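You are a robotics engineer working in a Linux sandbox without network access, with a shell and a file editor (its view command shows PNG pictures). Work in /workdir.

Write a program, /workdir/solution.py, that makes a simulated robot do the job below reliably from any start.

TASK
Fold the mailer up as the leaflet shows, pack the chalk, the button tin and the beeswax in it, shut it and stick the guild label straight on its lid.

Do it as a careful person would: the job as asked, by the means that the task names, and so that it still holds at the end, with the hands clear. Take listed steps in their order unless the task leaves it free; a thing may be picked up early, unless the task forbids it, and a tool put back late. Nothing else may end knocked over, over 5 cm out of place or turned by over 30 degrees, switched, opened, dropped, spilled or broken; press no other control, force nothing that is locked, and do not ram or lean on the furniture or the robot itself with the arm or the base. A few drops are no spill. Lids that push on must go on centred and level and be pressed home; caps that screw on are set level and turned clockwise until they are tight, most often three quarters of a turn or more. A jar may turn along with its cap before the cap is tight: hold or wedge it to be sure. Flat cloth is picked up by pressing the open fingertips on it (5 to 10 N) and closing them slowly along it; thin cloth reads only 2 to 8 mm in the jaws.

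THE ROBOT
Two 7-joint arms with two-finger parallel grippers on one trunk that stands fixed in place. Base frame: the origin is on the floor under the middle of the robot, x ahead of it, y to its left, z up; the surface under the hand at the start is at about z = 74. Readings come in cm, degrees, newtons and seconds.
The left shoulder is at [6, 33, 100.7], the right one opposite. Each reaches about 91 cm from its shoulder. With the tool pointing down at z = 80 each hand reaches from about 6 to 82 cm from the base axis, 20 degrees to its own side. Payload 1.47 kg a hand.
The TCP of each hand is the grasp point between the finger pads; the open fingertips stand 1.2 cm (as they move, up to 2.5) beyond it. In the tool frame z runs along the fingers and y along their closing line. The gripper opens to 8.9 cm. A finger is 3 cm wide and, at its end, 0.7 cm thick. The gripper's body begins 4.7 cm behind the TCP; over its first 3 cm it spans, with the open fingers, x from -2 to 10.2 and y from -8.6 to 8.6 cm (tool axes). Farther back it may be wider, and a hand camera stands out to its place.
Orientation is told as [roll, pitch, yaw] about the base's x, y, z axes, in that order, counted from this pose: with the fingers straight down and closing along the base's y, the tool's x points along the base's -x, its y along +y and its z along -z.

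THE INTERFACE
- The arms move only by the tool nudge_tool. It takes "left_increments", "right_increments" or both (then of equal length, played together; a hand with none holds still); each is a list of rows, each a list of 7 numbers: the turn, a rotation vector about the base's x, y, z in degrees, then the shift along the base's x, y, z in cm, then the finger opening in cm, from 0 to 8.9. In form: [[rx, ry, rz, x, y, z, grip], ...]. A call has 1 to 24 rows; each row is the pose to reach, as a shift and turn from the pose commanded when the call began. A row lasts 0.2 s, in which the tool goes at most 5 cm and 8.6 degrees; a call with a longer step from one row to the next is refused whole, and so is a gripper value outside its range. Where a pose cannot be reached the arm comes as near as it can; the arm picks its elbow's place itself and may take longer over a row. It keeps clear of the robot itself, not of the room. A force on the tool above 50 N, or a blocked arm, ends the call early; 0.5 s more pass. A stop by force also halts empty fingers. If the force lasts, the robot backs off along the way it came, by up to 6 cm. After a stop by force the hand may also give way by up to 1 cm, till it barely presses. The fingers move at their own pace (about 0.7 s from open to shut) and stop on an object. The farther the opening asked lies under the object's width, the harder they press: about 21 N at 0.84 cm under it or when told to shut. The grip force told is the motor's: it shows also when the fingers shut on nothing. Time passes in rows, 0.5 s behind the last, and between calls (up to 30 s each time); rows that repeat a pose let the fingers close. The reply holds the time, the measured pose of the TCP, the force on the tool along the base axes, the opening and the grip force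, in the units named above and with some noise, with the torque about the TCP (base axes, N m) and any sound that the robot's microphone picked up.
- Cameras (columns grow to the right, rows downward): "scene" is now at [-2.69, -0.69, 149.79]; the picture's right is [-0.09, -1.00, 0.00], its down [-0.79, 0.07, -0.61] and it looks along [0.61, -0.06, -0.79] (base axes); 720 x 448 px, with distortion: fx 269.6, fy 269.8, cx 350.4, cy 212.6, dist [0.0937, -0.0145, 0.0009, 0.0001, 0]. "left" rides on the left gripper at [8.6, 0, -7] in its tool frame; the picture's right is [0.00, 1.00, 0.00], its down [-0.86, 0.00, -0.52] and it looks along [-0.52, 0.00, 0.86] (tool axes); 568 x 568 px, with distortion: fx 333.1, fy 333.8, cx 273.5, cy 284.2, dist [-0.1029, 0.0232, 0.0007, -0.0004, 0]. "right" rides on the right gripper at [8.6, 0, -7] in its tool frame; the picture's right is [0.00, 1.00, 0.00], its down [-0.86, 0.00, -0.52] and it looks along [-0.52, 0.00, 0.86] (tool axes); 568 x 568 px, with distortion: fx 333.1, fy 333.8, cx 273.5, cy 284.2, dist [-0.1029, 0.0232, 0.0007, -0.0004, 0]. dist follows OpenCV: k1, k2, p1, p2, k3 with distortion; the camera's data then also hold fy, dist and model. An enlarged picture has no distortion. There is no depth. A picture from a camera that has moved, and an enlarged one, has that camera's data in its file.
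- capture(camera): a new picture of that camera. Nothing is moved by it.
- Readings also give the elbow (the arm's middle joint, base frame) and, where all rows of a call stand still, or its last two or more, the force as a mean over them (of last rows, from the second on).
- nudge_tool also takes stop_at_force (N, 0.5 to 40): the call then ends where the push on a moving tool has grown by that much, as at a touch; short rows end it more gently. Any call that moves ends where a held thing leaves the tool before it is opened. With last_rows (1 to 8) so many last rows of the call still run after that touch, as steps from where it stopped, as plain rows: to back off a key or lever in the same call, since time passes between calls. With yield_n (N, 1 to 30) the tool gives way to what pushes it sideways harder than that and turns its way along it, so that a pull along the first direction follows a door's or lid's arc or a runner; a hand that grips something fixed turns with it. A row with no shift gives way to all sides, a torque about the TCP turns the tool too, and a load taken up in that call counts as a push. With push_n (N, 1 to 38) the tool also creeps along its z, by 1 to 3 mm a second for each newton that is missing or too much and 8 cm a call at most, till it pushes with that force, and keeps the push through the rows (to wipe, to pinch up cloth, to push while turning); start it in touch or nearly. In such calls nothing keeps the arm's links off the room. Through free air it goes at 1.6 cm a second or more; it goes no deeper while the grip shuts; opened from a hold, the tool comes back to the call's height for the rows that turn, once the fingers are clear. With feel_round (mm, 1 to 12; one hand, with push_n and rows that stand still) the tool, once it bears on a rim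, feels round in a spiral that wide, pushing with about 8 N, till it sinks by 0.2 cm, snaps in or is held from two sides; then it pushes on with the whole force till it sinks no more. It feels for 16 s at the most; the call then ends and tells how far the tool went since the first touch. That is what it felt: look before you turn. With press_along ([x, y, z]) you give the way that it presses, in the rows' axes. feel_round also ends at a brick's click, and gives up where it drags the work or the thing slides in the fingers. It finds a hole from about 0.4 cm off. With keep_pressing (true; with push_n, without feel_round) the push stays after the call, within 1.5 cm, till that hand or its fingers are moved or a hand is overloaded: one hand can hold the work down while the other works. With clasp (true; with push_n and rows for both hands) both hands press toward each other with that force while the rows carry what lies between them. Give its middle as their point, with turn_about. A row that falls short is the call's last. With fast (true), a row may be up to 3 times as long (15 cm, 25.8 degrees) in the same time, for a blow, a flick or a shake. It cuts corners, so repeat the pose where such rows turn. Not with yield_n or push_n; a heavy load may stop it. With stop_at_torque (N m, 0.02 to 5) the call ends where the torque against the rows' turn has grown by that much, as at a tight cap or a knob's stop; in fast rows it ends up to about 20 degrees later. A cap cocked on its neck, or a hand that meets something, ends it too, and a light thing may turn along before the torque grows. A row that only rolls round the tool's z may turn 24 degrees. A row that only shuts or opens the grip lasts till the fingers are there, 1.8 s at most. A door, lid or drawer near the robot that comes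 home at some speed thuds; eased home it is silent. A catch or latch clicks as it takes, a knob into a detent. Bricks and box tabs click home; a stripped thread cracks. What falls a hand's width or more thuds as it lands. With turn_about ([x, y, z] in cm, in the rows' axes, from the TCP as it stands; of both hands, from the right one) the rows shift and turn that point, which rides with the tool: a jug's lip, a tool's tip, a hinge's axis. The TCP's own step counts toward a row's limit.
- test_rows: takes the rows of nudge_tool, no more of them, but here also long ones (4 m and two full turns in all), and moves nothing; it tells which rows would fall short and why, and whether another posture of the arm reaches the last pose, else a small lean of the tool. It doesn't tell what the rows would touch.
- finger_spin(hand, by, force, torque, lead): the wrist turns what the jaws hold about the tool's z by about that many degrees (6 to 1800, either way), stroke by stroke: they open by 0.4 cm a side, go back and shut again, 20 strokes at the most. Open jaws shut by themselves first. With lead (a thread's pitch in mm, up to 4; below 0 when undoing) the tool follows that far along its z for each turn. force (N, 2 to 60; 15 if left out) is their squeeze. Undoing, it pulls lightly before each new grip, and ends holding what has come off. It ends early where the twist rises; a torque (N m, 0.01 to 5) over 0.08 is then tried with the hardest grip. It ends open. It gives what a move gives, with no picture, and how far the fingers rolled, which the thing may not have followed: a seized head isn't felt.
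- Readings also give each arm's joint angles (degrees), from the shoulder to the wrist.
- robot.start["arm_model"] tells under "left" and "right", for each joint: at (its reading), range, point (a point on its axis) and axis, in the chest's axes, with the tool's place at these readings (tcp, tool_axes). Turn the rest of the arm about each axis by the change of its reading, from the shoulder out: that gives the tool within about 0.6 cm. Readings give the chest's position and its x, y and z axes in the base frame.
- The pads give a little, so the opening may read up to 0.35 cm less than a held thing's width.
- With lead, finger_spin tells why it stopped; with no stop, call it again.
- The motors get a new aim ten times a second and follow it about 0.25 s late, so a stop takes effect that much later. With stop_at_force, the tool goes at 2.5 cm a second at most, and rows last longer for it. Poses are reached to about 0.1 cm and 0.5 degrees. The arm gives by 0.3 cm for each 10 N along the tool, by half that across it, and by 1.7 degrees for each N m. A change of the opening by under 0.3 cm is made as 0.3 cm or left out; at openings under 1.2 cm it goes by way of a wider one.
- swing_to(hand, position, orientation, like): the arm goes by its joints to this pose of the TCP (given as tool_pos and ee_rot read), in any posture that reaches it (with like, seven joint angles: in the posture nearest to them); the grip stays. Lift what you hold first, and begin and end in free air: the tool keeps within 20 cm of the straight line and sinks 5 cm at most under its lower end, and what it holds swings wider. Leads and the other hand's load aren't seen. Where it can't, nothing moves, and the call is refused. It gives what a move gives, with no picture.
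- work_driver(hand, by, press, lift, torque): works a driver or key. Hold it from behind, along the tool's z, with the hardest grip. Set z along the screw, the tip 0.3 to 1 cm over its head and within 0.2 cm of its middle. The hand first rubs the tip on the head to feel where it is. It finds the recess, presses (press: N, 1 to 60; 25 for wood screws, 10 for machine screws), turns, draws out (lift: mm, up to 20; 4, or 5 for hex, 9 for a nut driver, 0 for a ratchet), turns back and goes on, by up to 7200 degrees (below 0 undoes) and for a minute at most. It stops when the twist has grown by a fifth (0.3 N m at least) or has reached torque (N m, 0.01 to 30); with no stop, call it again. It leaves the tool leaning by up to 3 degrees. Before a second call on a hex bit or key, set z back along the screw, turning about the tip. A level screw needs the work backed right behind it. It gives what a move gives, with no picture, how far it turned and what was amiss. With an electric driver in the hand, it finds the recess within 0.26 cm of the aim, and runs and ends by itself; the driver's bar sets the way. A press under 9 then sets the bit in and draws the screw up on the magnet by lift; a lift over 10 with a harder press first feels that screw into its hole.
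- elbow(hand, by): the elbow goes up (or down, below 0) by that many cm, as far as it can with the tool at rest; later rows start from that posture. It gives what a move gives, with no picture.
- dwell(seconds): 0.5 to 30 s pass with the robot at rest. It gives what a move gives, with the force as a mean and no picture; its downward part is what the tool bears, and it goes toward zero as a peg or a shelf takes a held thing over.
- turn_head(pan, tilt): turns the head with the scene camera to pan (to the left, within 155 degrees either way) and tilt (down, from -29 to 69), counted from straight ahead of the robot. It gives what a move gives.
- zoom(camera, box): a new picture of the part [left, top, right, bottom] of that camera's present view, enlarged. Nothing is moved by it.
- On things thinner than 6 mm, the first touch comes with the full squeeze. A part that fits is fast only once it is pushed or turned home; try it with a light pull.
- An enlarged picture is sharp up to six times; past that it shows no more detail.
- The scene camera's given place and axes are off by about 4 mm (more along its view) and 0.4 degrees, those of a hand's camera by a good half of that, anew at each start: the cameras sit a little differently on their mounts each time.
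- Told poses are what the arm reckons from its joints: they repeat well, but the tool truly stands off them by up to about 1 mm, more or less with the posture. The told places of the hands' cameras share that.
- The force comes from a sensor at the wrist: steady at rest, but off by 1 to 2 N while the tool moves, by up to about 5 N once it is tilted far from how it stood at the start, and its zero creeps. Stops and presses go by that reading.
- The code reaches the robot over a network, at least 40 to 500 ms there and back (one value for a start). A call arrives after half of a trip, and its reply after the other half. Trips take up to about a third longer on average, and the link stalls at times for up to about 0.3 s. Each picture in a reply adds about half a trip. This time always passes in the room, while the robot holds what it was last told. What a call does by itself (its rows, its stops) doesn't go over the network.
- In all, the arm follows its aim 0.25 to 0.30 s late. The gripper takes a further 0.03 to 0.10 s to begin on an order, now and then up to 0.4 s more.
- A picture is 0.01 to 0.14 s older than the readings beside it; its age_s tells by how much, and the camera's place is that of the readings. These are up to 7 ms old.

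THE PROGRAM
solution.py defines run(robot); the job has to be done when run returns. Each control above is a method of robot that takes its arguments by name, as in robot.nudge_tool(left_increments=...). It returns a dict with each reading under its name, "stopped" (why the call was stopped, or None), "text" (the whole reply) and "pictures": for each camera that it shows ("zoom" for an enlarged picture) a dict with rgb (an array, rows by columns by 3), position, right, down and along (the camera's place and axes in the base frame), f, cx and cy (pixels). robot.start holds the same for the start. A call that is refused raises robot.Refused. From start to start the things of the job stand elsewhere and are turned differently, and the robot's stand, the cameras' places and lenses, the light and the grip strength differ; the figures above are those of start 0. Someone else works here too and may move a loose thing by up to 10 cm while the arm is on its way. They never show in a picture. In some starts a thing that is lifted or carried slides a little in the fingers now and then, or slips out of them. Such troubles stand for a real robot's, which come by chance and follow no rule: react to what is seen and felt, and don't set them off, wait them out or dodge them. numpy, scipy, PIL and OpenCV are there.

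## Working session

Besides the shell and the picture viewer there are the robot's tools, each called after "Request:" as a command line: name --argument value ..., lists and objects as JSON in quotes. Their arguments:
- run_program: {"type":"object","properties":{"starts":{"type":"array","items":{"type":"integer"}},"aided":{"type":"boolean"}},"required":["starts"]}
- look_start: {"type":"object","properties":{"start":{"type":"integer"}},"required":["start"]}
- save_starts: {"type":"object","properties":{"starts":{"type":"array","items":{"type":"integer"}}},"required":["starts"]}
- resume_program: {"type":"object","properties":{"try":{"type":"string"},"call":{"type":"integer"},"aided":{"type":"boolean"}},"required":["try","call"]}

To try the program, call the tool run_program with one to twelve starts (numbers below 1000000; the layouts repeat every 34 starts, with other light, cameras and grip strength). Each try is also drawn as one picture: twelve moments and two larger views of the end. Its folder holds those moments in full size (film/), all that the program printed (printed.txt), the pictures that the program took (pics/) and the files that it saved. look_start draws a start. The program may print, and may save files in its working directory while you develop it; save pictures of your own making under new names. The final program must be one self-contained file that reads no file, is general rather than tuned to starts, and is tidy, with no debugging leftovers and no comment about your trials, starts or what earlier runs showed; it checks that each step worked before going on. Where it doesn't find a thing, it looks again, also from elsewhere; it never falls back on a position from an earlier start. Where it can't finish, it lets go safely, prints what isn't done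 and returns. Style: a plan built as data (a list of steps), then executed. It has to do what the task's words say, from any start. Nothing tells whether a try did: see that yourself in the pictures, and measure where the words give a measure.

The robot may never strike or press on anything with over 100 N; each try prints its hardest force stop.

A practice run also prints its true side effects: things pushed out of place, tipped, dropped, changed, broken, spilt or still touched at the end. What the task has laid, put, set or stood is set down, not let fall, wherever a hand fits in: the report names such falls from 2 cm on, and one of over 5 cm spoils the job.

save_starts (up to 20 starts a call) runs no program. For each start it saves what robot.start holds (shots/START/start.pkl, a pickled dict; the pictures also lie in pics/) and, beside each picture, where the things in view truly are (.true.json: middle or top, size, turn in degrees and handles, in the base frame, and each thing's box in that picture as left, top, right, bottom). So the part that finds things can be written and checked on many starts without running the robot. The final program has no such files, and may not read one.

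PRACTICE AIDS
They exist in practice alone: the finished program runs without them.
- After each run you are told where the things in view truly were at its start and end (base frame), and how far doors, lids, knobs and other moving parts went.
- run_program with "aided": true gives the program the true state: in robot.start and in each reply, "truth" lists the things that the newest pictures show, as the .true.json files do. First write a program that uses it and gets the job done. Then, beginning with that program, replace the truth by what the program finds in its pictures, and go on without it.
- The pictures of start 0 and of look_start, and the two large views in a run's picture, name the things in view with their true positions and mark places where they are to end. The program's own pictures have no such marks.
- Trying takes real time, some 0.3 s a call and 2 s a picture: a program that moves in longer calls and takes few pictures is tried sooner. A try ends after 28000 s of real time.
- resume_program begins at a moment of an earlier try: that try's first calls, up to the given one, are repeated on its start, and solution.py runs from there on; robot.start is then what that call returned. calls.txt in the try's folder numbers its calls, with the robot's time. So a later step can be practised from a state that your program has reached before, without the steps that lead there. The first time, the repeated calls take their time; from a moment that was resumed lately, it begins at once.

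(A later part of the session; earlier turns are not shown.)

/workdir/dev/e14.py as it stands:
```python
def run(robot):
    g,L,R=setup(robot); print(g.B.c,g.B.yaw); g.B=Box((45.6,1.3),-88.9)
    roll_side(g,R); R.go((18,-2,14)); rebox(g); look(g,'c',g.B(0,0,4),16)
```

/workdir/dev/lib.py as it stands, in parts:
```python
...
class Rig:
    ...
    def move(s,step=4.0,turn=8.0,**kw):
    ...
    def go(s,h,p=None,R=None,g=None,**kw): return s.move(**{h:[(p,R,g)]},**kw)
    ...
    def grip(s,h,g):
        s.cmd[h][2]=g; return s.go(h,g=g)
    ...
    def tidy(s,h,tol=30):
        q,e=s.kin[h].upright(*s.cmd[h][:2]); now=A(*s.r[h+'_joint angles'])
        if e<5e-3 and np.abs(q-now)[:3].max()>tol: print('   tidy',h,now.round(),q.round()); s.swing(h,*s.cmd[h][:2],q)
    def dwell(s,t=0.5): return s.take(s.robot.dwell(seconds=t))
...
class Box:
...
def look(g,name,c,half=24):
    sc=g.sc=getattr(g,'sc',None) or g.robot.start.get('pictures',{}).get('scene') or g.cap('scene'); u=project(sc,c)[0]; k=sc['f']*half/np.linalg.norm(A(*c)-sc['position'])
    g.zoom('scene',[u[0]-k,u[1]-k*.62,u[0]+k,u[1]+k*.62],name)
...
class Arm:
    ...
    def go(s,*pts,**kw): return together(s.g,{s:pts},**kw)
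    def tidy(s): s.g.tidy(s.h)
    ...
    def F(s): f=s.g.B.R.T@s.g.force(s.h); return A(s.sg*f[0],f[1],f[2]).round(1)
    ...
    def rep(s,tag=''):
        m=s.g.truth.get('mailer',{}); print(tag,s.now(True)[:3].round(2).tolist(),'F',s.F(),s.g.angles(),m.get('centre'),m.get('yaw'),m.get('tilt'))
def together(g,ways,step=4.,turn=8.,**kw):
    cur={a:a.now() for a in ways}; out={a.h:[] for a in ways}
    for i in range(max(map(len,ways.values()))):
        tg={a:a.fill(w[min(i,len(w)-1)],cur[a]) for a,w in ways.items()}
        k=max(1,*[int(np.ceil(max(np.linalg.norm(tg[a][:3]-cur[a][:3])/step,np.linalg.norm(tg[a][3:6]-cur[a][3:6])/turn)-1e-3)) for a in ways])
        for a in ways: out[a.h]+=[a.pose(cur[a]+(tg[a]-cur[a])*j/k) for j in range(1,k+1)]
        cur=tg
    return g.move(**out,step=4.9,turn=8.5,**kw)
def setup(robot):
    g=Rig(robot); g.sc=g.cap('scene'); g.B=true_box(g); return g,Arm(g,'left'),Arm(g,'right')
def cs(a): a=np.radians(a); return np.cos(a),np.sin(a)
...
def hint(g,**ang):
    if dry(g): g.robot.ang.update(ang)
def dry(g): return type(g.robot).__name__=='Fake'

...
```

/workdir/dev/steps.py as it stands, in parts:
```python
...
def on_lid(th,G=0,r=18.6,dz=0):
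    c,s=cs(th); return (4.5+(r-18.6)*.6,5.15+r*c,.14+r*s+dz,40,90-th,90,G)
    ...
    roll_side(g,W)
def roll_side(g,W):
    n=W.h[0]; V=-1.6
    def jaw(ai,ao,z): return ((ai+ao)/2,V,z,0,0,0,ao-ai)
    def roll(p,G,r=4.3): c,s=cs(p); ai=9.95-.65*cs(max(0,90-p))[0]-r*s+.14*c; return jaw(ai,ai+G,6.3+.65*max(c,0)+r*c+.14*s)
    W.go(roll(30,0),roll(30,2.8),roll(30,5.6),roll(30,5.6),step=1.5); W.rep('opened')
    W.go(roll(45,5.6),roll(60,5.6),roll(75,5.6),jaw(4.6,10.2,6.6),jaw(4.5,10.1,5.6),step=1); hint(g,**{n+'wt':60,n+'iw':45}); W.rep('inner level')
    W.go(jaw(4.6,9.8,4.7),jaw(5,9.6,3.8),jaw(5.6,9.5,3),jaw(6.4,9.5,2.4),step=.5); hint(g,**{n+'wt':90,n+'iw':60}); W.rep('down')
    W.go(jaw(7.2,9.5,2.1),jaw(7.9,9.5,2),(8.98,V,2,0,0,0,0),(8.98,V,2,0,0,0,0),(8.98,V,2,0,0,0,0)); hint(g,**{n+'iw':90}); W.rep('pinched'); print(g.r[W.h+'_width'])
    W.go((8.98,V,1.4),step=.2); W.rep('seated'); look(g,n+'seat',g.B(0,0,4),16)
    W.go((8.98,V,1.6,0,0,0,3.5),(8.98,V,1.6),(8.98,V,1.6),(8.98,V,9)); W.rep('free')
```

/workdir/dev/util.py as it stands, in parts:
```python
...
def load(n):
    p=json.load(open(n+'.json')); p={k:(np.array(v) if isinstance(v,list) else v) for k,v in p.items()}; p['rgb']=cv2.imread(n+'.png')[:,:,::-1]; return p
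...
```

Request:
resume_program --try "031_start36" --call 68 --aided true

```text
start 36: the program ran to its end; ended at 165 s after 14 calls; force stops 0; side effects: swap box left inner is still touched; picture: runs/032_start36/film.png
truly, at the start (base frame, cm): mailer middle [52.9, 1.6, 74.1], turned -90.0 degrees; chalk middle [74.9, 25.7, 74.8], turned -118.0 degrees; mailer inside top [53.3, 1.6, 74.3], turned -90.0 degrees; button tin middle [59.6, 41.2, 74.8], turned 105.0 degrees; beeswax middle [65.1, 22.5, 74.8], turned -157.0 degrees; guild label middle [55.4, -39.6, 81.6], turned -74.0 degrees; mailer right front ear middle [44.7, -9.6, 74.1], turned to -0.0 degrees (shut 90.0, open 0.0); mailer right outer wall middle [52.8, -10.8, 74.1], turned to -0.0 degrees (shut 90.0, open 0.0); mailer right wall top middle [52.7, -14.2, 74.1], turned to -0.0 degrees (shut 90.0, open 0.0); mailer right inner wall middle [52.7, -17.5, 74.1], turned to -0.0 degrees (shut 90.0, open 0.0); mailer front wall middle [44.7, 1.6, 74.1], turned to 0.0 degrees (shut 90.0, open 0.0); mailer right back ear middle [60.8, -9.7, 74.1], turned to 0.0 degrees (shut 90.0, open 0.0); mailer left inner wall middle [53.0, 20.7, 74.1], turned to -0.0 degrees (shut 90.0, open 0.0); mailer left wall top middle [53.0, 17.4, 74.1], turned to -0.0 degrees (shut 90.0, open 0.0); mailer left front ear middle [44.9, 12.9, 74.1], turned to -0.0 degrees (shut 90.0, open 0.0); mailer back wall middle [61.1, 1.5, 74.1], turned to -0.0 degrees (shut 90.0, open 0.0)
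truly, at the end (base frame, cm): mailer middle [33.3, -11.7, 77.6], turned -42.0 degrees; chalk middle [74.9, 25.7, 74.8], turned -118.0 degrees; mailer inside top [33.6, -11.5, 77.3], turned -42.0 degrees; button tin middle [59.6, 41.2, 74.8], turned 105.0 degrees; beeswax middle [65.1, 22.5, 74.8], turned -157.0 degrees; guild label middle [55.4, -39.6, 81.6], turned -74.0 degrees; mailer right wall top middle [45.0, -16.0, 84.0], turned to 37.9 degrees (shut 90.0, open 0.0); mailer right front ear middle [39.7, -15.6, 84.6], turned to 81.9 degrees (shut 90.0, open 0.0); mailer right inner wall middle [43.8, -13.2, 83.7], turned to 67.7 degrees (shut 90.0, open 0.0); mailer right outer wall middle [42.4, -16.9, 82.2], turned to 52.4 degrees (shut 90.0, open 0.0); mailer right back ear middle [43.2, -14.6, 79.0], turned to 82.9 degrees (shut 90.0, open 0.0); mailer right lid wing middle [49.6, -9.0, 79.6], turned to 0.7 degrees (shut 90.0, open 0.0); mailer front wall middle [32.0, -10.1, 83.5], turned to 84.1 degrees (shut 90.0, open 0.0); mailer back wall middle [37.7, -8.7, 74.0], turned to 80.4 degrees (shut 90.0, open 0.0); mailer lid middle [42.3, -2.4, 76.2], turned to -0.2 degrees (shut 90.0, open 0.0); mailer tuck flap middle [46.7, 3.5, 78.2], turned to -0.7 degrees (shut 90.0, open 0.0)
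truly, parts that move: mailer right front ear turns from 90 (shut) to 0 (open) degrees: -0 at the start, -0 to 94.2 on the way, 81.9 at the end; mailer right outer wall turns from 90 (shut) to 0 (open) degrees: -0 at the start, -0 to 90.4 on the way, 52.4 at the end; mailer right wall top turns from 90 (shut) to 0 (open) degrees: -0 at the start, -0 to 70.1 on the way, 37.9 at the end; mailer right inner wall turns from 90 (shut) to 0 (open) degrees: -0 at the start, -0 to 115.9 on the way, 67.7 at the end; mailer front wall turns from 90 (shut) to 0 (open) degrees: 0 at the start, 0 to 87.5 on the way, 84.1 at the end; mailer right back ear turns from 90 (shut) to 0 (open) degrees: 0 at the start, 0 to 90 on the way, 82.9 at the end; mailer left inner wall turns from 90 (shut) to 0 (open) degrees: -0 at the start, -0 to -0 on the way, -0 at the end; mailer left wall top turns from 90 (shut) to 0 (open) degrees: -0 at the start, -0 to 1.5 on the way, 1.5 at the end
[45.9  1.4 74. ] -88.8542371618249
released [8.25, 4.68, 25.01] F [-0.4  0.2  0.2] bw=91 fw=80 llw=1 lid=1 rbe=90 rfe=90 riw=112 row=90 rwt=69 tf=-1 [45.9, 1.4, 74.1] -89.0 0
front [4.38, -9.0, 4.37] F [-0.   0.2  0. ] bw=91 fw=81 lfe=-17 lid=1 rbe=90 rfe=90 riw=112 row=90 rwt=68 [45.8, 1.4, 74.1] -89.0 0
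pushed [4.55, -6.85, 4.45] F [-0.2 -1.7  0.2] bw=91 fw=87 lfe=-17 lid=1 rbe=90 rfe=90 riw=112 row=90 rwt=68 [46.0, 1.4, 74.2] -90.0 0
loose [8.96, -1.69, 2.0] F [-0.8  0.1  1.5] bw=90 fw=87 lfe=-17 lid=1 rbe=89 rfe=89 riw=107 row=89 rwt=63 [46.0, 1.0, 74.1] -90.0 0
again [8.99, -1.55, 2.09] F [-0.1  0.2 -0.3] bw=90 fw=88 lfe=-17 lid=1 rbe=90 rfe=90 riw=116 row=90 rwt=64 [46.0, 1.3, 74.2] -89.0 0
0.92
seated [8.88, -1.44, 2.01] F [ 2.2 -5.  15.3] bw=90 fw=88 lfe=-17 lid=1 rbe=90 rfe=90 riw=116 row=90 rwt=64 [46.1, 1.4, 74.2] -89.0 0
0.92
free [9.03, -1.54, 8.93] F [-0.4  0.3 -0.2] bw=89 fw=87 lfe=-17 low=3 lwt=2 rbe=89 rfe=89 riw=95 row=86 rwt=50 [45.7, -0.6, 78.4] -88.0 15
box [ 33.3 -11.7] -42.5 bw=80 fw=84 rbe=83 rfe=82 riw=68 rlw=1 row=52 rwt=38 tf=-1
```

```bash
cd /workdir; python3 - <<'E'
import json,glob
t=json.load(open(glob.glob('shots/2/pics/*scene.true.json')[0]))
for x in (t if isinstance(t,list) else t['things'] if 'things' in t else [t]): print(json.dumps(x)[:420])
E
ls runs/032_start36 runs/032_start36/pics; dev/sheet 2 800 a c
```

```text
{"name": "mailer", "centre": [52.9, 1.6, 74.1], "size": [18.6, 10.3, 0.3], "yaw": -90.0, "tilt": 0, "foot_top_z": [74.0, 74.3], "box": [321, 222, 378, 249]}
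{"name": "chalk", "centre": [74.9, 25.7, 74.8], "size": [5.8, 3.8, 1.7], "yaw": -118.0, "tilt": 0, "foot_top_z": [74.0, 75.7], "box": [280, 180, 298, 194]}
{"name": "mailer inside", "top": [53.3, 1.6, 74.3], "size": [14.2, 7.6], "yaw": -90.0}
{"name": "button tin", "centre": [59.6, 41.2, 74.8], "size": [4.6, 4.6, 1.7], "yaw": 105.0, "tilt": 0, "foot_top_z": [74.0, 75.7], "box": [230, 210, 245, 222]}
{"name": "beeswax", "centre": [65.1, 22.5, 74.8], "size": [4.8, 4.2, 1.7], "yaw": -157.0, "tilt": 0, "foot_top_z": [74.0, 75.7], "box": [286, 200, 300, 212]}
{"name": "guild label", "centre": [55.4, -39.6, 81.6], "size": [8.5, 6.0, 0.0], "yaw": -74.0, "tilt": 0, "foot_top_z": [81.5, 81.6], "box": [461, 208, 496, 227]}
{"name": "mailer right inner wall", "centre": [52.7, -17.5, 74.1], "handles": [[52.7, -19.7, 74.1]], "moves": "turns", "axis": [-1.0, 0.01, 0.0], "pivot": [52.7, -14.5, 74.1], "now": -0.0, "shut_open": [90.0, 0.0], "box": [395, 224, 416, 248]}
{"name": "mailer right wall top", "centre": [52.7, -14.2, 74.1], "moves": "turns", "axis": [-1.0, 0.01, 0.0], "pivot": [52.7, -13.8, 74.1], "now": -0.0, "shut_open": [90.0, 0.0], "box": [394, 224, 398, 248]}
{"name": "mailer right outer wall", "centre": [52.8, -10.8, 74.1], "moves": "turns", "axis": [-1.0, 0.01, 0.0], "pivot": [52.8, -7.7, 74.1], "now": -0.0, "shut_open": [90.0, 0.0], "box": [376, 223, 396, 249]}
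{"name": "mailer right back ear", "centre": [60.8, -9.7, 74.1], "handles": [[60.4, -11.4, 74.1]], "moves": "turns", "axis": [-1.0, 0.01, 0.0], "pivot": [61.1, -7.5, 74.1], "now": 0.0, "shut_open": [90.0, 0.0], "box": [375, 210, 389, 223]}
{"name": "label feeder", "centre": [60.5, -38.1, 77.7], "size": [12.0, 11.8, 7.5], "yaw": -74.0, "tilt": 0, "foot_top_z": [74.0, 81.5], "box": [439, 191, 493, 234]}
{"name": "mailer right front ear", "centre": [44.7, -9.6, 74.1], "handles": [[45.1, -11.3, 74.1]], "moves": "turns", "axis": [-1.0, 0.01, 0.0], "pivot": [44.5, -7.3, 74.1], "now": -0.0, "shut_open": [90.0, 0.0], "box": [376, 249, 392, 264]}
{"name": "mailer left inner wall", "centre": [53.0, 20.7, 74.1], "handles": [[53.0, 22.9, 74.1]], "moves": "turns", "axis": [1.0, -0.01, 0.0], "pivot": [53.0, 17.7, 74.1], "now": -0.0, "shut_open": [90.0, 0.0], "box": [282, 222, 304, 246]}
{"name": "mailer right lid wing", "centre": [69.0, -9.0, 74.1], "handles": [[70.0, -11.2, 74.1]], "moves": "turns", "axis": [-1.0, 0.01, 0.0], "pivot": [68.9, -6.7, 74.1], "now": 0.0, "shut_open": [90.0, 0.0], "box": [372, 192, 386, 210]}
{"name": "mailer left wall top", "centre": [53.0, 17.4, 74.1], "moves": "turns", "axis": [1.0, -0.01, 0.0], "pivot": [53.0, 17.0, 74.1], "now": -0.0, "shut_open": [90.0, 0.0], "box": [300, 222, 306, 245]}
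{"name": "mailer left outer wall", "centre": [53.0, 14.0, 74.1], "moves": "turns", "axis": [1.0, -0.01, 0.0], "pivot": [52.9, 10.9, 74.1], "now": -0.0, "shut_open": [90.0, 0.0], "box": [302, 221, 323, 247]}
runs/032_start36:
a.json
a.png
c.json
c.png
calls.txt
film
film.png
joints.txt
pics
printed.txt
solution.py

runs/032_start36/pics:
097_scene.json
097_scene.png
104_zoom.json
104_zoom.png
111_scene.json
111_scene.png
112_zoom.json
112_zoom.png
/workdir/runs/032_start36 2
```

View /tmp/s.png

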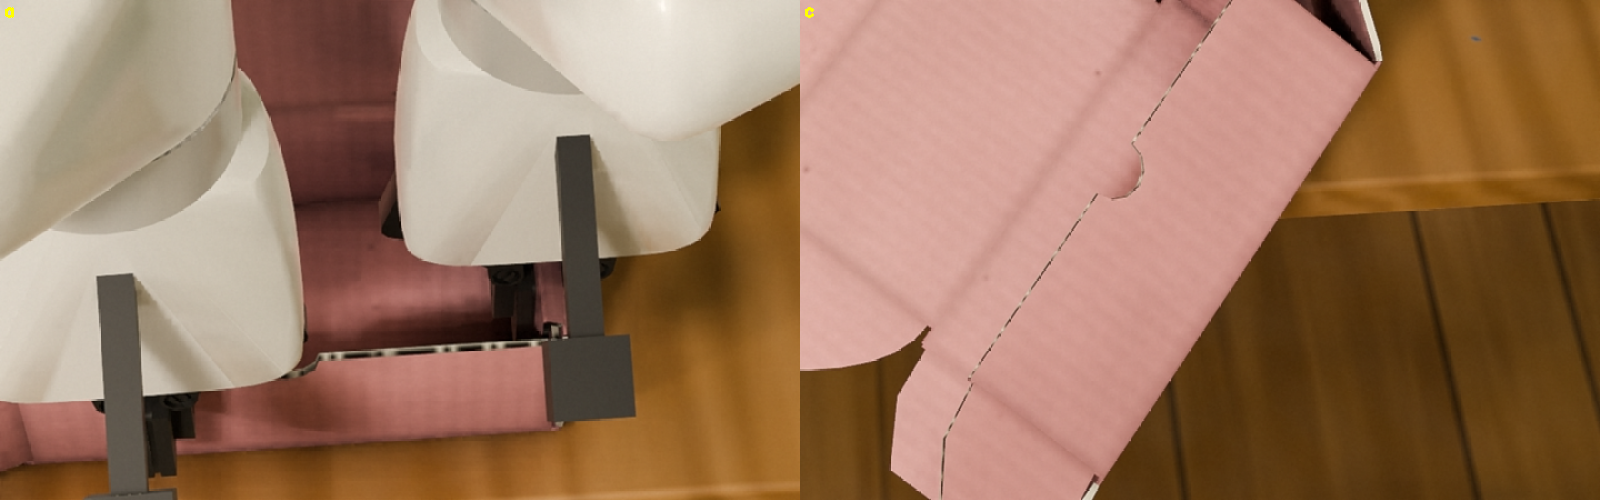

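```bash
cd /workdir; tail -15 runs/032_start36/calls.txt | tr '\n' ';'; python3 - <<'E'
import json,glob,numpy as np
from collections import defaultdict
D=defaultdict(list)
for d in glob.glob('shots/*'):
    T={}
    for f in glob.glob(d+'/pics/*.true.json'):
        t=json.load(open(f)); t=t if isinstance(t,list) else t['things']
        T.update({x['name']:x for x in t})
    if 'mailer' not in T: continue
    c=np.array(T['mailer']['centre'][:2]); y=np.radians(T['mailer']['yaw']); U=np.array([np.cos(y),np.sin(y)]); V=np.array([-U[1],U[0]])
    for n,x in T.items():
        if 'pivot' in x:
            k=n.replace('left ','').replace('right ','')
            for w in ('pivot','centre'):
                p=np.array(x[w][:2])-c; D[k,w].append([abs(p@U),p@V])
            if 'handles' in x: p=np.array(x['handles'][0][:2])-c; D[k,'h'].append([abs(p@U),p@V])
for k,v in sorted(D.items()): print(k,len(v),np.mean(v,0).round(3),(np.std(v,0)/len(v)**.5).round(3))
E
```

```text
68 145.9 s nudge_tool;69 146.0 s capture;70 147.0 s nudge_tool;71 148.4 s nudge_tool;72 149.4 s nudge_tool;73 153.1 s nudge_tool;74 154.9 s nudge_tool;75 155.1 s zoom;76 157.2 s nudge_tool;77 158.5 s nudge_tool;78 160.0 s nudge_tool;79 161.8 s nudge_tool;80 164.8 s nudge_tool;81 164.9 s capture;82 165.1 s zoom;('mailer back ear', 'centre') 40 [11.253  8.065] [0.01  0.013]
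('mailer back ear', 'h') 40 [12.948  7.68 ] [0.009 0.013]
('mailer back ear', 'pivot') 40 [8.994 8.286] [0.01  0.009]
('mailer back wall', 'centre') 21 [0.048 8.215] [0.008 0.01 ]
('mailer back wall', 'pivot') 21 [0.04  5.159] [0.006 0.008]
('mailer front ear', 'centre') 51 [11.253 -8.044] [0.007 0.01 ]
('mailer front ear', 'h') 51 [12.944 -7.657] [0.007 0.012]
('mailer front ear', 'pivot') 51 [ 8.995 -8.266] [0.007 0.009]
('mailer front wall', 'centre') 24 [ 0.035 -8.183] [0.006 0.008]
('mailer front wall', 'pivot') 24 [ 0.032 -5.153] [0.006 0.009]
('mailer inner wall', 'centre') 50 [19.084  0.026] [0.005 0.015]
('mailer inner wall', 'h') 50 [2.1317e+01 1.4000e-02] [0.005 0.016]
('mailer inner wall', 'pivot') 50 [16.114  0.018] [0.005 0.013]
('mailer lid', 'centre') 13 [ 0.099 16.258] [0.013 0.012]
('mailer lid', 'pivot') 13 [ 0.082 11.253] [0.012 0.011]
('mailer lid wing', 'centre') 24 [10.435 16.252] [0.02  0.017]
('mailer lid wing', 'h') 24 [12.607 17.253] [0.024 0.018]
('mailer lid wing', 'pivot') 24 [ 8.197 16.091] [0.02  0.013]
('mailer outer wall', 'centre') 48 [12.406  0.017] [0.004 0.01 ]
('mailer outer wall', 'pivot') 48 [9.324 0.015] [0.006 0.009]
('mailer tuck flap', 'centre') 12 [ 0.122 23.917] [0.015 0.008]
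('mailer tuck flap', 'h') 12 [ 0.128 25.826] [0.021 0.013]
('mailer tuck flap', 'pivot') 12 [ 0.116 21.21 ] [0.021 0.015]
('mailer wall top', 'centre') 50 [1.5788e+01 9.0000e-03] [0.006 0.013]
('mailer wall top', 'pivot') 50 [1.5429e+01 1.3000e-02] [0.005 0.013]
```

```bash
cd /workdir; cat >> dev/lib.py <<'E'

def chain(g,n):
    s={'l':'left','r':'right'}[n]; T=g.truth
    try: o,w,i=[T[f'mailer {s} {k}']['now'] for k in ('outer wall','wall top','inner wall')]
    except KeyError: return 'unseen'
    a=9.32+6.12*cs(o)[0]+.67*cs(o+w)[0]+6.25*cs(o+w+i)[0]; z=.14+6.12*cs(o)[1]+.67*cs(o+w)[1]+6.25*cs(o+w+i)[1]
    return f'chain {o} {w} {i} tab a={a:.2f} z={z:.2f}'
E
cat > dev/e15.py <<'E'
def run(robot):
    g,L,R=setup(robot); g.B=Box((46.0,1.3),-89.2); V=-1.6; W=R
    g.cmd['right'][2]=0; print(chain(g,'r'))
    for n in (12,20,28,36):
        g.move(right=[(None,)]*8,push_n=n,press_along=[0,0,-1]); W.rep(f'push {n}'); print(chain(g,'r'),g.r['right_width'],g.r['right_grasp_force'])
    g.dwell(1); W.rep('rest');  print(chain(g,'r'))
    for G in (1.3,2,3.5):
        W.go(*[(None,None,None,0,0,0,G)]*3); W.rep(f'open {G}'); print(chain(g,'r'),g.r['right_width'])
    look(g,'c',g.B(6,0,4),10)
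E
dev/mk dev/steps.py dev/e15.py
```

```text
ok
```

Request:
resume_program --try "032_start36" --call 77 --aided true

```text
start 36: the program ran to its end; ended at 174 s after 10 calls; force stops 0; side effects: swap box is still touched; swap box right inner is still touched; picture: runs/033_start36/film.png
truly, at the start (base frame, cm): mailer middle [52.9, 1.6, 74.1], turned -90.0 degrees; chalk middle [74.9, 25.7, 74.8], turned -118.0 degrees; mailer inside top [53.3, 1.6, 74.3], turned -90.0 degrees; button tin middle [59.6, 41.2, 74.8], turned 105.0 degrees; beeswax middle [65.1, 22.5, 74.8], turned -157.0 degrees; guild label middle [55.4, -39.6, 81.6], turned -74.0 degrees; mailer right front ear middle [44.7, -9.6, 74.1], turned to -0.0 degrees (shut 90.0, open 0.0); mailer right outer wall middle [52.8, -10.8, 74.1], turned to -0.0 degrees (shut 90.0, open 0.0); mailer right wall top middle [52.7, -14.2, 74.1], turned to -0.0 degrees (shut 90.0, open 0.0); mailer right inner wall middle [52.7, -17.5, 74.1], turned to -0.0 degrees (shut 90.0, open 0.0); mailer front wall middle [44.7, 1.6, 74.1], turned to 0.0 degrees (shut 90.0, open 0.0); mailer right back ear middle [60.8, -9.7, 74.1], turned to 0.0 degrees (shut 90.0, open 0.0); mailer left inner wall middle [53.0, 20.7, 74.1], turned to -0.0 degrees (shut 90.0, open 0.0); mailer left wall top middle [53.0, 17.4, 74.1], turned to -0.0 degrees (shut 90.0, open 0.0); mailer left front ear middle [44.9, 12.9, 74.1], turned to -0.0 degrees (shut 90.0, open 0.0); mailer back wall middle [61.1, 1.5, 74.1], turned to -0.0 degrees (shut 90.0, open 0.0)
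truly, at the end (base frame, cm): mailer middle [46.2, 0.8, 74.1], turned -89.0 degrees; chalk middle [74.9, 25.7, 74.8], turned -118.0 degrees; mailer inside top [46.6, 0.8, 74.3], turned -89.0 degrees; guild label middle [55.4, -39.6, 81.6], turned -74.0 degrees; mailer right front ear middle [43.3, -8.3, 77.2], turned to 89.3 degrees (shut 90.0, open 0.0); mailer right outer wall middle [46.4, -8.6, 77.2], turned to 88.7 degrees (shut 90.0, open 0.0); mailer right inner wall middle [46.3, -7.1, 77.8], turned to 103.6 degrees (shut 90.0, open 0.0); mailer right wall top middle [46.4, -8.4, 80.4], turned to 58.5 degrees (shut 90.0, open 0.0); mailer front wall middle [40.9, 0.7, 77.2], turned to 86.8 degrees (shut 90.0, open 0.0); mailer left front ear middle [40.1, 11.8, 77.0], turned to -17.1 degrees (shut 90.0, open 0.0); mailer back wall middle [51.4, 0.9, 77.2], turned to 88.7 degrees (shut 90.0, open 0.0); mailer left outer wall middle [46.0, 13.2, 74.2], turned to 0.0 degrees (shut 90.0, open 0.0); mailer lid middle [51.6, 0.9, 85.2], turned to 0.5 degrees (shut 90.0, open 0.0); mailer left lid wing middle [51.4, 11.3, 85.2], turned to 0.8 degrees (shut 90.0, open 0.0); mailer left wall top middle [46.0, 16.6, 74.2], turned to -0.0 degrees (shut 90.0, open 0.0); mailer left inner wall middle [45.9, 19.9, 74.2], turned to 0.0 degrees (shut 90.0, open 0.0)
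truly, parts that move: mailer right front ear turns from 90 (shut) to 0 (open) degrees: -0 at the start, -0 to 89.9 on the way, 89.3 at the end; mailer right outer wall turns from 90 (shut) to 0 (open) degrees: -0 at the start, -0 to 90.3 on the way, 88.7 at the end; mailer right wall top turns from 90 (shut) to 0 (open) degrees: -0 at the start, -0 to 69.2 on the way, 58.5 at the end; mailer right inner wall turns from 90 (shut) to 0 (open) degrees: -0 at the start, -0 to 115.9 on the way, 103.6 at the end; mailer front wall turns from 90 (shut) to 0 (open) degrees: 0 at the start, 0 to 87.5 on the way, 86.8 at the end; mailer right back ear turns from 90 (shut) to 0 (open) degrees: 0 at the start, 0 to 0 on the way, 0 at the end; mailer left inner wall turns from 90 (shut) to 0 (open) degrees: -0 at the start, -0 to -0 on the way, 0 at the end; mailer left wall top turns from 90 (shut) to 0 (open) degrees: -0 at the start, -0 to -0 on the way, -0 at the end
chain 90.2 64.0 115.9 tab a=8.71 z=0.30
push 12 [8.9, -1.59, 2.03] F [ 1.1 -2.1 10.3] bw=90 fw=88 lbe=-6 lfe=-17 llw=1 lid=1 rfe=90 riw=116 row=90 rwt=64 [46.1, 1.4, 74.2] -89.0 0
chain 90.2 64.0 115.8 tab a=8.70 z=0.30 0.92 28.1
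push 20 [8.87, -1.57, 2.03] F [ 3.  -5.5 18.2] bw=90 fw=88 lbe=-6 lfe=-17 llw=1 lid=1 rfe=90 riw=116 row=90 rwt=64 [46.1, 1.4, 74.1] -89.0 0
chain 90.2 64.1 115.7 tab a=8.69 z=0.30 0.92 28.4
push 28 [8.86, -1.53, 2.0] F [ 5.9 -8.5 28.4] bw=90 fw=88 lbe=-6 lfe=-17 llw=1 lid=1 rfe=90 riw=116 row=90 rwt=64 [46.2, 1.5, 74.2] -89.0 0
chain 90.3 64.2 115.7 tab a=8.71 z=0.30 0.92 27.6
push 36 [8.84, -1.47, 1.97] F [  6.6 -11.1  35.8] bw=90 fw=88 lbe=-6 lfe=-17 llw=1 lid=1 rfe=90 riw=113 row=90 rwt=67 [46.2, 1.5, 74.2] -89.0 0
chain 90.3 67.1 112.9 tab a=8.70 z=0.27 0.92 27.6
rest [8.82, -1.44, 1.95] F [  6.5 -11.5  36.2] bw=90 fw=88 lbe=-6 lfe=-17 llw=1 lid=1 rfe=90 riw=111 row=90 rwt=69 [46.2, 1.5, 74.2] -89.0 0
chain 90.3 69.2 110.8 tab a=8.69 z=0.24
open 1.3 [9.01, -1.71, 0.32] F [ 0.3 -0.1  3.7] bw=89 fw=87 lbe=-6 lfe=-17 llw=1 lid=0 rfe=90 riw=108 row=90 rwt=68 [46.2, 1.1, 74.1] -89.0 0
chain 89.7 67.7 108.3 tab a=8.26 z=0.28 1.36
open 2 [9.03, -1.71, 0.32] F [0.3 0.4 3.5] bw=89 fw=87 lbe=-6 lfe=-17 llw=1 lid=0 rfe=89 riw=108 row=90 rwt=65 [46.2, 1.1, 74.1] -89.0 0
chain 89.6 65.0 107.9 tab a=7.94 z=0.35 2.04
open 3.5 [8.99, -1.74, 0.31] F [ 0.2 -1.3  3.5] bw=89 fw=87 lbe=-6 lfe=-17 llw=1 lid=0 rfe=89 riw=104 row=89 rwt=58 [46.2, 0.8, 74.1] -89.0 0
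chain 88.7 58.5 103.6 tab a=6.84 z=0.72 3.52
```

```bash
cd /workdir
cat > dev/e15.py <<'E'
def run(robot):
    g,L,R=setup(robot); g.B=Box((46.0,1.3),-89.2); V=-1.6; W=R
    if dry(g): hint(g,fw=88,bw=90); together(g,{R:[(8.98,V,2.2,0,0,0,0)],L:[(5,-9,12,0,0,0,0),(4.5,-6.9,4.5)]}); L.tidy(); R.tidy()
    g.cmd['right'][2]=0; print(chain(g,'r'))
    W.go(*[(8.98,V,2.1,0,0,0,1.3)]*2); W.rep('loose'); print(chain(g,'r'),g.r['right_width'])
    W.go((8.98,0,3,0,-17),(8.98,2,3.2,0,-35)); W.rep('leaned'); print(chain(g,'r'),g.r['right_width'])
    W.go(*[(8.98,2,3.2,0,-35,0,1.0)]*3); W.rep('snug'); print(chain(g,'r'),g.r['right_width'],g.r['right_grasp_force'])
    for z in (2.6,2.3,2.0,1.7,1.4,1.1):
        W.go((8.98,2,z),step=.15); W.rep(f'z {z}'); print(chain(g,'r'),g.r['right_width'],g.r['right_grasp_force'])
        if W.F()[2]>22: break
    look(g,'b',g.B(6,0,4),14)
    W.go((8.98,2,2.6))
    for G in (1.5,3.5):
        W.go(*[(None,None,None,0,-35,0,G)]*3); W.rep(f'open {G}'); print(chain(g,'r'),g.r['right_width'])
    look(g,'c',g.B(6,0,4),14)
E
dev/mk dev/steps.py dev/e15.py;  dev/dry 46 1.3 -89
```

```text
ok
    #2 t=3 rcard(0.3, 'bbox', 'lid')
   tidy left [  91.   12.  -51.  137.   16.   37. -151.] [  40.    8.    0.  137.   -0.   35. -140.]
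   tidy right [ -35.   45.   72.  126.  -56.   53. -109.] [  33.   16.    0.  130.    0.   34. -148.]
unseen
    #5 t=12 rcard(0.8, 'bbox', 'lid')
loose
unseen 1.3
leaned
unseen 1.3
snug
unseen 1.0 0
z 2.6
unseen 1.0 0
z 2.3
unseen 1.0 0
z 2.0
unseen 1.0 0
    #11 t=20 rcard(0.8, 'palm', 'fw')
z 1.7
unseen 1.0 0
    #12 t=21 rcard(0.6, 'palm', 'fw')
z 1.4
unseen 1.0 0
    #13 t=23 rcard(0.5, 'palm', 'fw')
z 1.1
unseen 1.0 0
open 1.5
unseen 1.5
open 3.5
unseen 3.5
time 27 calls 18
```

Request:
resume_program --try "032_start36" --call 77 --aided true

```text
start 36: the program ran to its end; ended at 174 s after 15 calls; force stops 0; side effects: swap box right side is still touched; swap box right inner is still touched; picture: runs/034_start36/film.png
truly, at the start (base frame, cm): mailer middle [52.9, 1.6, 74.1], turned -90.0 degrees; chalk middle [74.9, 25.7, 74.8], turned -118.0 degrees; mailer inside top [53.3, 1.6, 74.3], turned -90.0 degrees; button tin middle [59.6, 41.2, 74.8], turned 105.0 degrees; beeswax middle [65.1, 22.5, 74.8], turned -157.0 degrees; guild label middle [55.4, -39.6, 81.6], turned -74.0 degrees; mailer right front ear middle [44.7, -9.6, 74.1], turned to -0.0 degrees (shut 90.0, open 0.0); mailer right outer wall middle [52.8, -10.8, 74.1], turned to -0.0 degrees (shut 90.0, open 0.0); mailer right wall top middle [52.7, -14.2, 74.1], turned to -0.0 degrees (shut 90.0, open 0.0); mailer right inner wall middle [52.7, -17.5, 74.1], turned to -0.0 degrees (shut 90.0, open 0.0); mailer front wall middle [44.7, 1.6, 74.1], turned to 0.0 degrees (shut 90.0, open 0.0); mailer right back ear middle [60.8, -9.7, 74.1], turned to 0.0 degrees (shut 90.0, open 0.0); mailer left inner wall middle [53.0, 20.7, 74.1], turned to -0.0 degrees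 (shut 90.0, open 0.0); mailer left wall top middle [53.0, 17.4, 74.1], turned to -0.0 degrees (shut 90.0, open 0.0); mailer left front ear middle [44.9, 12.9, 74.1], turned to -0.0 degrees (shut 90.0, open 0.0); mailer back wall middle [61.1, 1.5, 74.1], turned to -0.0 degrees (shut 90.0, open 0.0)
truly, at the end (base frame, cm): mailer middle [49.4, 0.2, 74.2], turned -89.0 degrees; chalk middle [74.9, 25.7, 74.8], turned -118.0 degrees; mailer inside top [49.8, 0.2, 74.4], turned -89.0 degrees; mailer right front ear middle [46.1, -8.9, 77.5], turned to 89.0 degrees (shut 90.0, open 0.0); mailer right inner wall middle [49.5, -7.3, 78.2], turned to 99.0 degrees (shut 90.0, open 0.0); mailer right outer wall middle [49.6, -9.2, 77.3], turned to 88.3 degrees (shut 90.0, open 0.0); mailer right wall top middle [49.5, -9.0, 80.6], turned to 52.8 degrees (shut 90.0, open 0.0); mailer right back ear middle [52.9, -8.8, 77.5], turned to 89.1 degrees (shut 90.0, open 0.0); mailer left front ear middle [42.8, 11.2, 76.9], turned to -17.1 degrees (shut 90.0, open 0.0); mailer front wall middle [43.7, 0.1, 77.2], turned to 79.7 degrees (shut 90.0, open 0.0); mailer back wall middle [55.0, 0.3, 77.2], turned to 81.2 degrees (shut 90.0, open 0.0); mailer right lid wing middle [56.4, -10.1, 85.2], turned to 0.7 degrees (shut 90.0, open 0.0); mailer lid middle [56.2, 0.4, 85.2], turned to 0.5 degrees (shut 90.0, open 0.0); mailer left outer wall middle [49.1, 12.6, 74.2], turned to 0.8 degrees (shut 90.0, open 0.0); mailer left wall top middle [49.1, 15.9, 74.2], turned to 0.4 degrees (shut 90.0, open 0.0); mailer left back ear middle [55.0, 11.5, 77.0], turned to -5.8 degrees (shut 90.0, open 0.0)
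truly, parts that move: mailer right front ear turns from 90 (shut) to 0 (open) degrees: -0 at the start, -0 to 89.9 on the way, 89 at the end; mailer right outer wall turns from 90 (shut) to 0 (open) degrees: -0 at the start, -0 to 90.3 on the way, 88.3 at the end; mailer right wall top turns from 90 (shut) to 0 (open) degrees: -0 at the start, -0 to 64 on the way, 52.8 at the end; mailer right inner wall turns from 90 (shut) to 0 (open) degrees: -0 at the start, -0 to 117.8 on the way, 99 at the end; mailer front wall turns from 90 (shut) to 0 (open) degrees: 0 at the start, 0 to 87.5 on the way, 79.7 at the end; mailer right back ear turns from 90 (shut) to 0 (open) degrees: 0 at the start, 0 to 89.1 on the way, 89.1 at the end; mailer left inner wall turns from 90 (shut) to 0 (open) degrees: -0 at the start, -0 to -0 on the way, 0 at the end; mailer left wall top turns from 90 (shut) to 0 (open) degrees: -0 at the start, -0 to 0.5 on the way, 0.4 at the end
chain 90.2 64.0 115.9 tab a=8.71 z=0.30
loose [8.99, -1.6, 2.13] F [-0.6  0.1  0.1] bw=90 fw=87 lbe=-6 lfe=-17 lid=1 rfe=90 riw=111 row=90 rwt=62 [46.1, 1.1, 74.2] -89.0 0
chain 89.8 62.5 111.4 tab a=8.06 z=0.36 1.36
leaned [8.92, 1.99, 3.27] F [-1.1 -0.2 -0.6] bw=89 fw=85 lbe=-6 lfe=-17 lid=1 rfe=90 riw=113 row=90 rwt=60 tf=-1 [49.4, 1.3, 74.2] -87.0 0
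chain 89.8 60.4 113.2 tab a=8.04 z=0.38 1.36
snug [8.96, 2.02, 3.26] F [-1.1 -0.1 -0.6] bw=89 fw=84 lbe=-6 lfe=-17 lid=1 rfe=90 riw=118 row=90 rwt=61 tf=-1 [49.7, 1.3, 74.2] -89.0 0
chain 90.3 61.0 117.7 tab a=8.59 z=0.33 1.0 1.4
z 2.6 [8.94, 2.08, 2.7] F [-0.4  0.4  2.1] bw=89 fw=82 lbe=-6 lfe=-17 lid=1 rfe=90 riw=116 row=90 rwt=63 tf=-1 [49.7, 1.4, 74.1] -89.0 0
chain 90.2 62.9 116.1 tab a=8.61 z=0.31 1.0 1.4
z 2.3 [8.93, 2.07, 2.39] F [-0.3  0.3  2.7] bw=89 fw=80 lbe=-6 lfe=-17 lid=1 rfe=90 riw=116 row=90 rwt=63 tf=-1 [49.7, 1.4, 74.1] -89.0 0
chain 90.2 63.2 115.9 tab a=8.62 z=0.31 1.0 1.7
z 2.0 [8.98, 2.11, 2.26] F [-0.3  0.7  4.4] bw=89 fw=80 lbe=-6 lfe=-17 lid=1 rfe=90 riw=116 row=90 rwt=63 tf=-1 [49.7, 1.4, 74.2] -89.0 0
chain 90.2 62.8 116.2 tab a=8.61 z=0.31 1.0 1.5
z 1.7 [8.96, 2.06, 1.98] F [-0.2  1.4  5.2] bw=89 fw=80 lbe=-6 lfe=-17 lid=1 rfe=90 riw=117 row=90 rwt=62 [49.6, 1.4, 74.3] -89.0 1
chain 90.3 62.1 117.0 tab a=8.63 z=0.32 1.0 1.8
z 1.4 [8.96, 2.08, 1.71] F [0.1 1.4 6.3] bw=89 fw=80 lbe=-6 lfe=-17 lid=0 rfe=90 riw=118 row=90 rwt=61 [49.6, 1.4, 74.4] -89.0 2
chain 90.3 61.3 117.7 tab a=8.62 z=0.33 1.0 2.0
z 1.1 [8.94, 2.1, 1.67] F [ 0.5  0.4 12.4] bw=89 fw=80 lbe=-6 lfe=-17 lid=0 rfe=90 riw=118 row=90 rwt=61 [49.6, 1.4, 74.3] -89.0 2
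chain 90.3 61.3 117.6 tab a=8.61 z=0.33 1.0 1.9
open 1.5 [9.01, 2.07, 2.6] F [-1.   0.  -0.5] bw=83 fw=80 lbe=-6 lfe=-17 low=2 lwt=0 lid=0 rfe=90 riw=115 rlw=1 row=90 rwt=58 [49.6, 1.0, 74.7] -90.0 3
chain 89.9 58.5 114.8 tab a=8.02 z=0.41 1.52
open 3.5 [9.01, 2.03, 2.68] F [-0.9  0.2 -0.2] bw=81 fw=80 lbe=-6 lfe=-17 low=1 lid=0 rfe=89 riw=99 rlw=1 row=88 rwt=53 [49.4, 0.2, 74.2] -89.0 0
chain 88.3 52.8 99.0 tab a=5.86 z=1.26 3.56
```

```bash
cd /workdir; python3 - <<'E'
s=open('dev/steps.py').read()
i=s.index("def roll_side")
s=s[:i]+'''def roll_side(g,W):
    n=W.h[0]; V=2.3; T=35; up=1.6*cs(T)[1]
    def jaw(ai,ao,z): return ((ai+ao)/2,V,z+up,0,-T,0,ao-ai)
    def roll(p,G,r=4.3): c,s=cs(p); ai=9.95-.65*cs(max(0,90-p))[0]-r*s+.14*c; return jaw(ai,ai+G,6.3+.65*max(c,0)+r*c+.14*s)
    def rep(t): W.rep(t); print('  ',chain(g,n),g.r[W.h+'_width'],g.r[W.h+'_grasp_force'])
    W.go(roll(10,0)); rep('leaned')
    W.go(roll(30,0),roll(30,2.8),roll(30,5.6),roll(30,5.6),step=1.5); rep('opened')
    W.go(roll(45,5.6),roll(60,5.6),roll(75,5.6),jaw(4.6,10.2,6.6),jaw(4.5,10.1,5.6),step=1); hint(g,**{n+'wt':60,n+'iw':45}); rep('inner level')
    W.go(jaw(4.6,9.8,4.7),jaw(5,9.6,3.8),jaw(5.6,9.5,3),jaw(6.4,9.5,2.4),step=.5); hint(g,**{n+'wt':90,n+'iw':60}); rep('down')
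    W.go(jaw(7.2,9.5,2.1),jaw(7.9,9.5,2),*[jaw(8.52,9.47,2)]*3); hint(g,**{n+'iw':90}); rep('snug')
    for z in (2.6,2.3,2.0,1.7,1.4,1.1,.8):
        W.go((8.99,V,z),step=.15); rep(f'z {z}')
        if W.F()[2]>25: break
    look(g,n+'seat',g.B(6,0,4),14)
    W.go((8.99,V,2.6))
    for G in (1.5,3.5): W.go(*[(None,None,None,0,-T,0,G)]*3); rep(f'open {G}')
'''
open('dev/steps.py','w').write(s)
open('dev/e14.py','w').write('''def run(robot):
    g,L,R=setup(robot); g.B=Box((45.8,1.3),-88.9)
    if dry(g): hint(g,fw=80,bw=90); together(g,{R:[(8.9,-1.6,10.7,0,0,0,0)],L:[on_lid(91)]}); L.tidy(); R.tidy()
    roll_side(g,R); look(g,'c',g.B(0,0,4),16)
''')
E
dev/mk dev/steps.py dev/e14.py; dev/dry 45.8 1.3 -89 | grep -v unseen
```

```text
ok
   tidy left [120. -12. -99. 127.  39.  42. -98.] [  17.    3.    0.  125.   52.   50. -106.]
   tidy right [ -44.   39.   86.  124.  -45.   62. -115.] [  33.    5.    0.  127.    0.   47. -148.]
leaned
opened
inner level
    #8 t=20 rcard(0.9, 'link', 'riw')
down
snug
z 2.6
z 2.3
z 2.0
z 1.7
z 1.4
z 1.1
z 0.8
open 1.5
open 3.5
time 34 calls 21
```

Request:
resume_program --try "030_start36" --call 63 --aided true

```text
start 36: the program ran to its end; ended at 162 s after 20 calls; force stops 0; side effects: swap box flap is still touched; swap box right inner is still touched; picture: runs/035_start36/film.png
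truly, at the start (base frame, cm): mailer middle [52.9, 1.6, 74.1], turned -90.0 degrees; chalk middle [74.9, 25.7, 74.8], turned -118.0 degrees; mailer inside top [53.3, 1.6, 74.3], turned -90.0 degrees; button tin middle [59.6, 41.2, 74.8], turned 105.0 degrees; beeswax middle [65.1, 22.5, 74.8], turned -157.0 degrees; guild label middle [55.4, -39.6, 81.6], turned -74.0 degrees; mailer right front ear middle [44.7, -9.6, 74.1], turned to -0.0 degrees (shut 90.0, open 0.0); mailer right outer wall middle [52.8, -10.8, 74.1], turned to -0.0 degrees (shut 90.0, open 0.0); mailer right wall top middle [52.7, -14.2, 74.1], turned to -0.0 degrees (shut 90.0, open 0.0); mailer right inner wall middle [52.7, -17.5, 74.1], turned to -0.0 degrees (shut 90.0, open 0.0); mailer front wall middle [44.7, 1.6, 74.1], turned to 0.0 degrees (shut 90.0, open 0.0); mailer right back ear middle [60.8, -9.7, 74.1], turned to 0.0 degrees (shut 90.0, open 0.0); mailer left inner wall middle [53.0, 20.7, 74.1], turned to -0.0 degrees (shut 90.0, open 0.0); mailer left wall top middle [53.0, 17.4, 74.1], turned to -0.0 degrees (shut 90.0, open 0.0); mailer left front ear middle [44.9, 12.9, 74.1], turned to -0.0 degrees (shut 90.0, open 0.0); mailer back wall middle [61.1, 1.5, 74.1], turned to -0.0 degrees (shut 90.0, open 0.0)
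truly, at the end (base frame, cm): mailer middle [45.8, 1.2, 74.2], turned -88.0 degrees; chalk middle [74.9, 25.7, 74.8], turned -118.0 degrees; mailer inside top [46.2, 1.2, 74.4], turned -88.0 degrees; button tin middle [59.6, 41.2, 74.8], turned 105.0 degrees; beeswax middle [65.1, 22.5, 74.8], turned -157.0 degrees; guild label middle [55.4, -39.6, 81.6], turned -74.0 degrees; mailer right inner wall middle [46.0, -6.7, 77.9], turned to 104.7 degrees (shut 90.0, open 0.0); mailer right outer wall middle [46.0, -8.2, 77.3], turned to 89.0 degrees (shut 90.0, open 0.0); mailer right wall top middle [46.0, -7.9, 80.6], turned to 57.4 degrees (shut 90.0, open 0.0); mailer right back ear middle [48.9, -7.8, 77.2], turned to 89.4 degrees (shut 90.0, open 0.0); mailer right front ear middle [42.6, -7.9, 77.5], turned to 89.2 degrees (shut 90.0, open 0.0); mailer tuck flap middle [50.5, 1.4, 93.0], turned to -0.2 degrees (shut 90.0, open 0.0); mailer right lid wing middle [51.0, -9.1, 85.4], turned to 0.7 degrees (shut 90.0, open 0.0); mailer back wall middle [50.9, 1.3, 77.3], turned to 90.4 degrees (shut 90.0, open 0.0); mailer left lid wing middle [50.4, 11.8, 85.3], turned to 0.8 degrees (shut 90.0, open 0.0); mailer front wall middle [40.1, 1.0, 77.2], turned to 80.5 degrees (shut 90.0, open 0.0)
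truly, parts that move: mailer right front ear turns from 90 (shut) to 0 (open) degrees: -0 at the start, -0 to 91.4 on the way, 89.2 at the end; mailer right outer wall turns from 90 (shut) to 0 (open) degrees: -0 at the start, -0 to 90.4 on the way, 89 at the end; mailer right wall top turns from 90 (shut) to 0 (open) degrees: -0 at the start, -0 to 66.8 on the way, 57.4 at the end; mailer right inner wall turns from 90 (shut) to 0 (open) degrees: -0 at the start, -0 to 117.5 on the way, 104.7 at the end; mailer front wall turns from 90 (shut) to 0 (open) degrees: 0 at the start, 0 to 80.5 on the way, 80.5 at the end; mailer right back ear turns from 90 (shut) to 0 (open) degrees: 0 at the start, 0 to 90 on the way, 89.4 at the end; mailer left inner wall turns from 90 (shut) to 0 (open) degrees: -0 at the start, -0 to -0 on the way, -0 at the end; mailer left wall top turns from 90 (shut) to 0 (open) degrees: -0 at the start, -0 to -0 on the way, -0 at the end
 0.0 22.8
opened [10.36, 2.33, 11.63] F [0.  0.1 1. ] bw=90 fw=78 llw=1 lid=2 rbe=90 rfe=90 riw=11 row=90 rwt=19 tf=-1 [45.8, 1.3, 74.2] -89.0 0
   chain 90.4 19.0 11.1 tab a=5.88 z=12.28 5.6 0.0
inner level [7.25, 2.36, 6.55] F [-0.2  0.2  1.8] bw=90 fw=78 llw=1 lid=2 rbe=90 rfe=91 riw=48 row=90 rwt=55 tf=-1 [45.8, 1.3, 74.2] -89.0 0
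   chain 90.4 54.8 48.4 tab a=2.65 z=5.17 5.6 0.0
   >> stopped in row 8 (right hand): the held thing left the tool; the commanded 
down [7.97, 2.3, 3.28] F [-0.5  0.1 -0.2] bw=90 fw=79 llw=1 lid=2 rbe=89 rfe=89 riw=86 row=89 rwt=65 tf=-1 [45.8, 1.3, 74.2] -89.0 0
   chain 88.9 65.4 86.3 tab a=5.77 z=1.10 3.16 0.2
snug [8.96, 2.32, 2.94] F [-1.5  0.   0.1] bw=90 fw=79 llw=1 lid=2 rbe=90 rfe=90 riw=111 row=90 rwt=66 tf=-1 [45.8, 1.2, 74.2] -88.0 0
   chain 89.9 65.6 111.2 tab a=8.36 z=0.30 1.16 4.4
z 2.6 [8.95, 2.35, 2.88] F [-0.5 -1.   5.3] bw=90 fw=79 llw=1 lid=2 rbe=90 rfe=90 riw=112 row=90 rwt=65 tf=-1 [45.8, 1.3, 74.2] -88.0 0
   chain 90.0 65.1 112.2 tab a=8.42 z=0.30 1.12 3.7
   >> stopped in row 2 (right hand): the held thing left the tool; the commanded 
z 2.3 [8.97, 2.36, 2.44] F [-1.  -0.4  2.9] bw=91 fw=80 llw=1 lid=1 rbe=90 rfe=90 riw=117 row=90 rwt=61 tf=-0 [45.8, 1.3, 74.1] -88.0 0
   chain 90.3 60.8 117.3 tab a=8.53 z=0.34 1.04 2.4
z 2.0 [8.98, 2.36, 2.4] F [ 0.1 -0.3  8.8] bw=91 fw=80 llw=1 lid=1 rbe=90 rfe=90 riw=118 row=90 rwt=61 tf=-0 [45.8, 1.3, 74.2] -88.0 0
   chain 90.3 60.7 117.5 tab a=8.54 z=0.34 1.04 2.0
z 1.7 [8.97, 2.32, 2.34] F [ 0.7 -3.4 14.4] bw=91 fw=80 llw=1 lid=1 rbe=90 rfe=90 riw=116 row=90 rwt=63 tf=-0 [45.8, 1.3, 74.2] -88.0 0
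   chain 90.2 62.7 115.6 tab a=8.54 z=0.32 1.04 1.9
z 1.4 [8.94, 2.33, 2.24] F [ 2.7 -5.5 21.6] bw=91 fw=80 llw=1 lid=1 rbe=90 rfe=90 riw=114 row=90 rwt=64 tf=-1 [45.8, 1.3, 74.2] -88.0 0
   chain 90.1 64.2 113.9 tab a=8.51 z=0.30 1.04 2.4
z 1.1 [8.92, 2.33, 2.2] F [ 3.8 -6.9 26.7] bw=91 fw=80 llw=1 lid=1 rbe=90 rfe=90 riw=111 row=90 rwt=67 tf=-1 [45.8, 1.3, 74.2] -88.0 0
   chain 90.0 66.6 111.4 tab a=8.49 z=0.28 1.08 3.1
   >> stopped in row 1 (right hand): the held thing left the tool; the commanded 
open 1.5 [8.95, 2.32, 2.62] F [-2.1  0.2  0.2] bw=91 fw=80 llw=1 rbe=90 rfe=89 riw=112 rlw=1 row=90 rwt=60 [45.8, 1.1, 74.2] -88.0 0
   chain 89.8 60.5 112.5 tab a=7.98 z=0.39 1.52 1.0
open 3.5 [8.97, 2.29, 2.68] F [-1.8  0.1  0.1] bw=90 fw=80 llw=1 rbe=89 rfe=89 riw=105 rlw=1 row=89 rwt=57 [45.8, 1.2, 74.2] -88.0 0
   chain 89.0 57.4 104.7 tab a=6.84 z=0.72 3.56 0.4
```

```bash
cd /workdir; sed -i 's/\*\[jaw(8.52,9.47,2)\]\*3/*[jaw(8.72,9.27,2)]*3/' dev/steps.py; dev/mk dev/steps.py dev/e14.py
```

```text
ok
```

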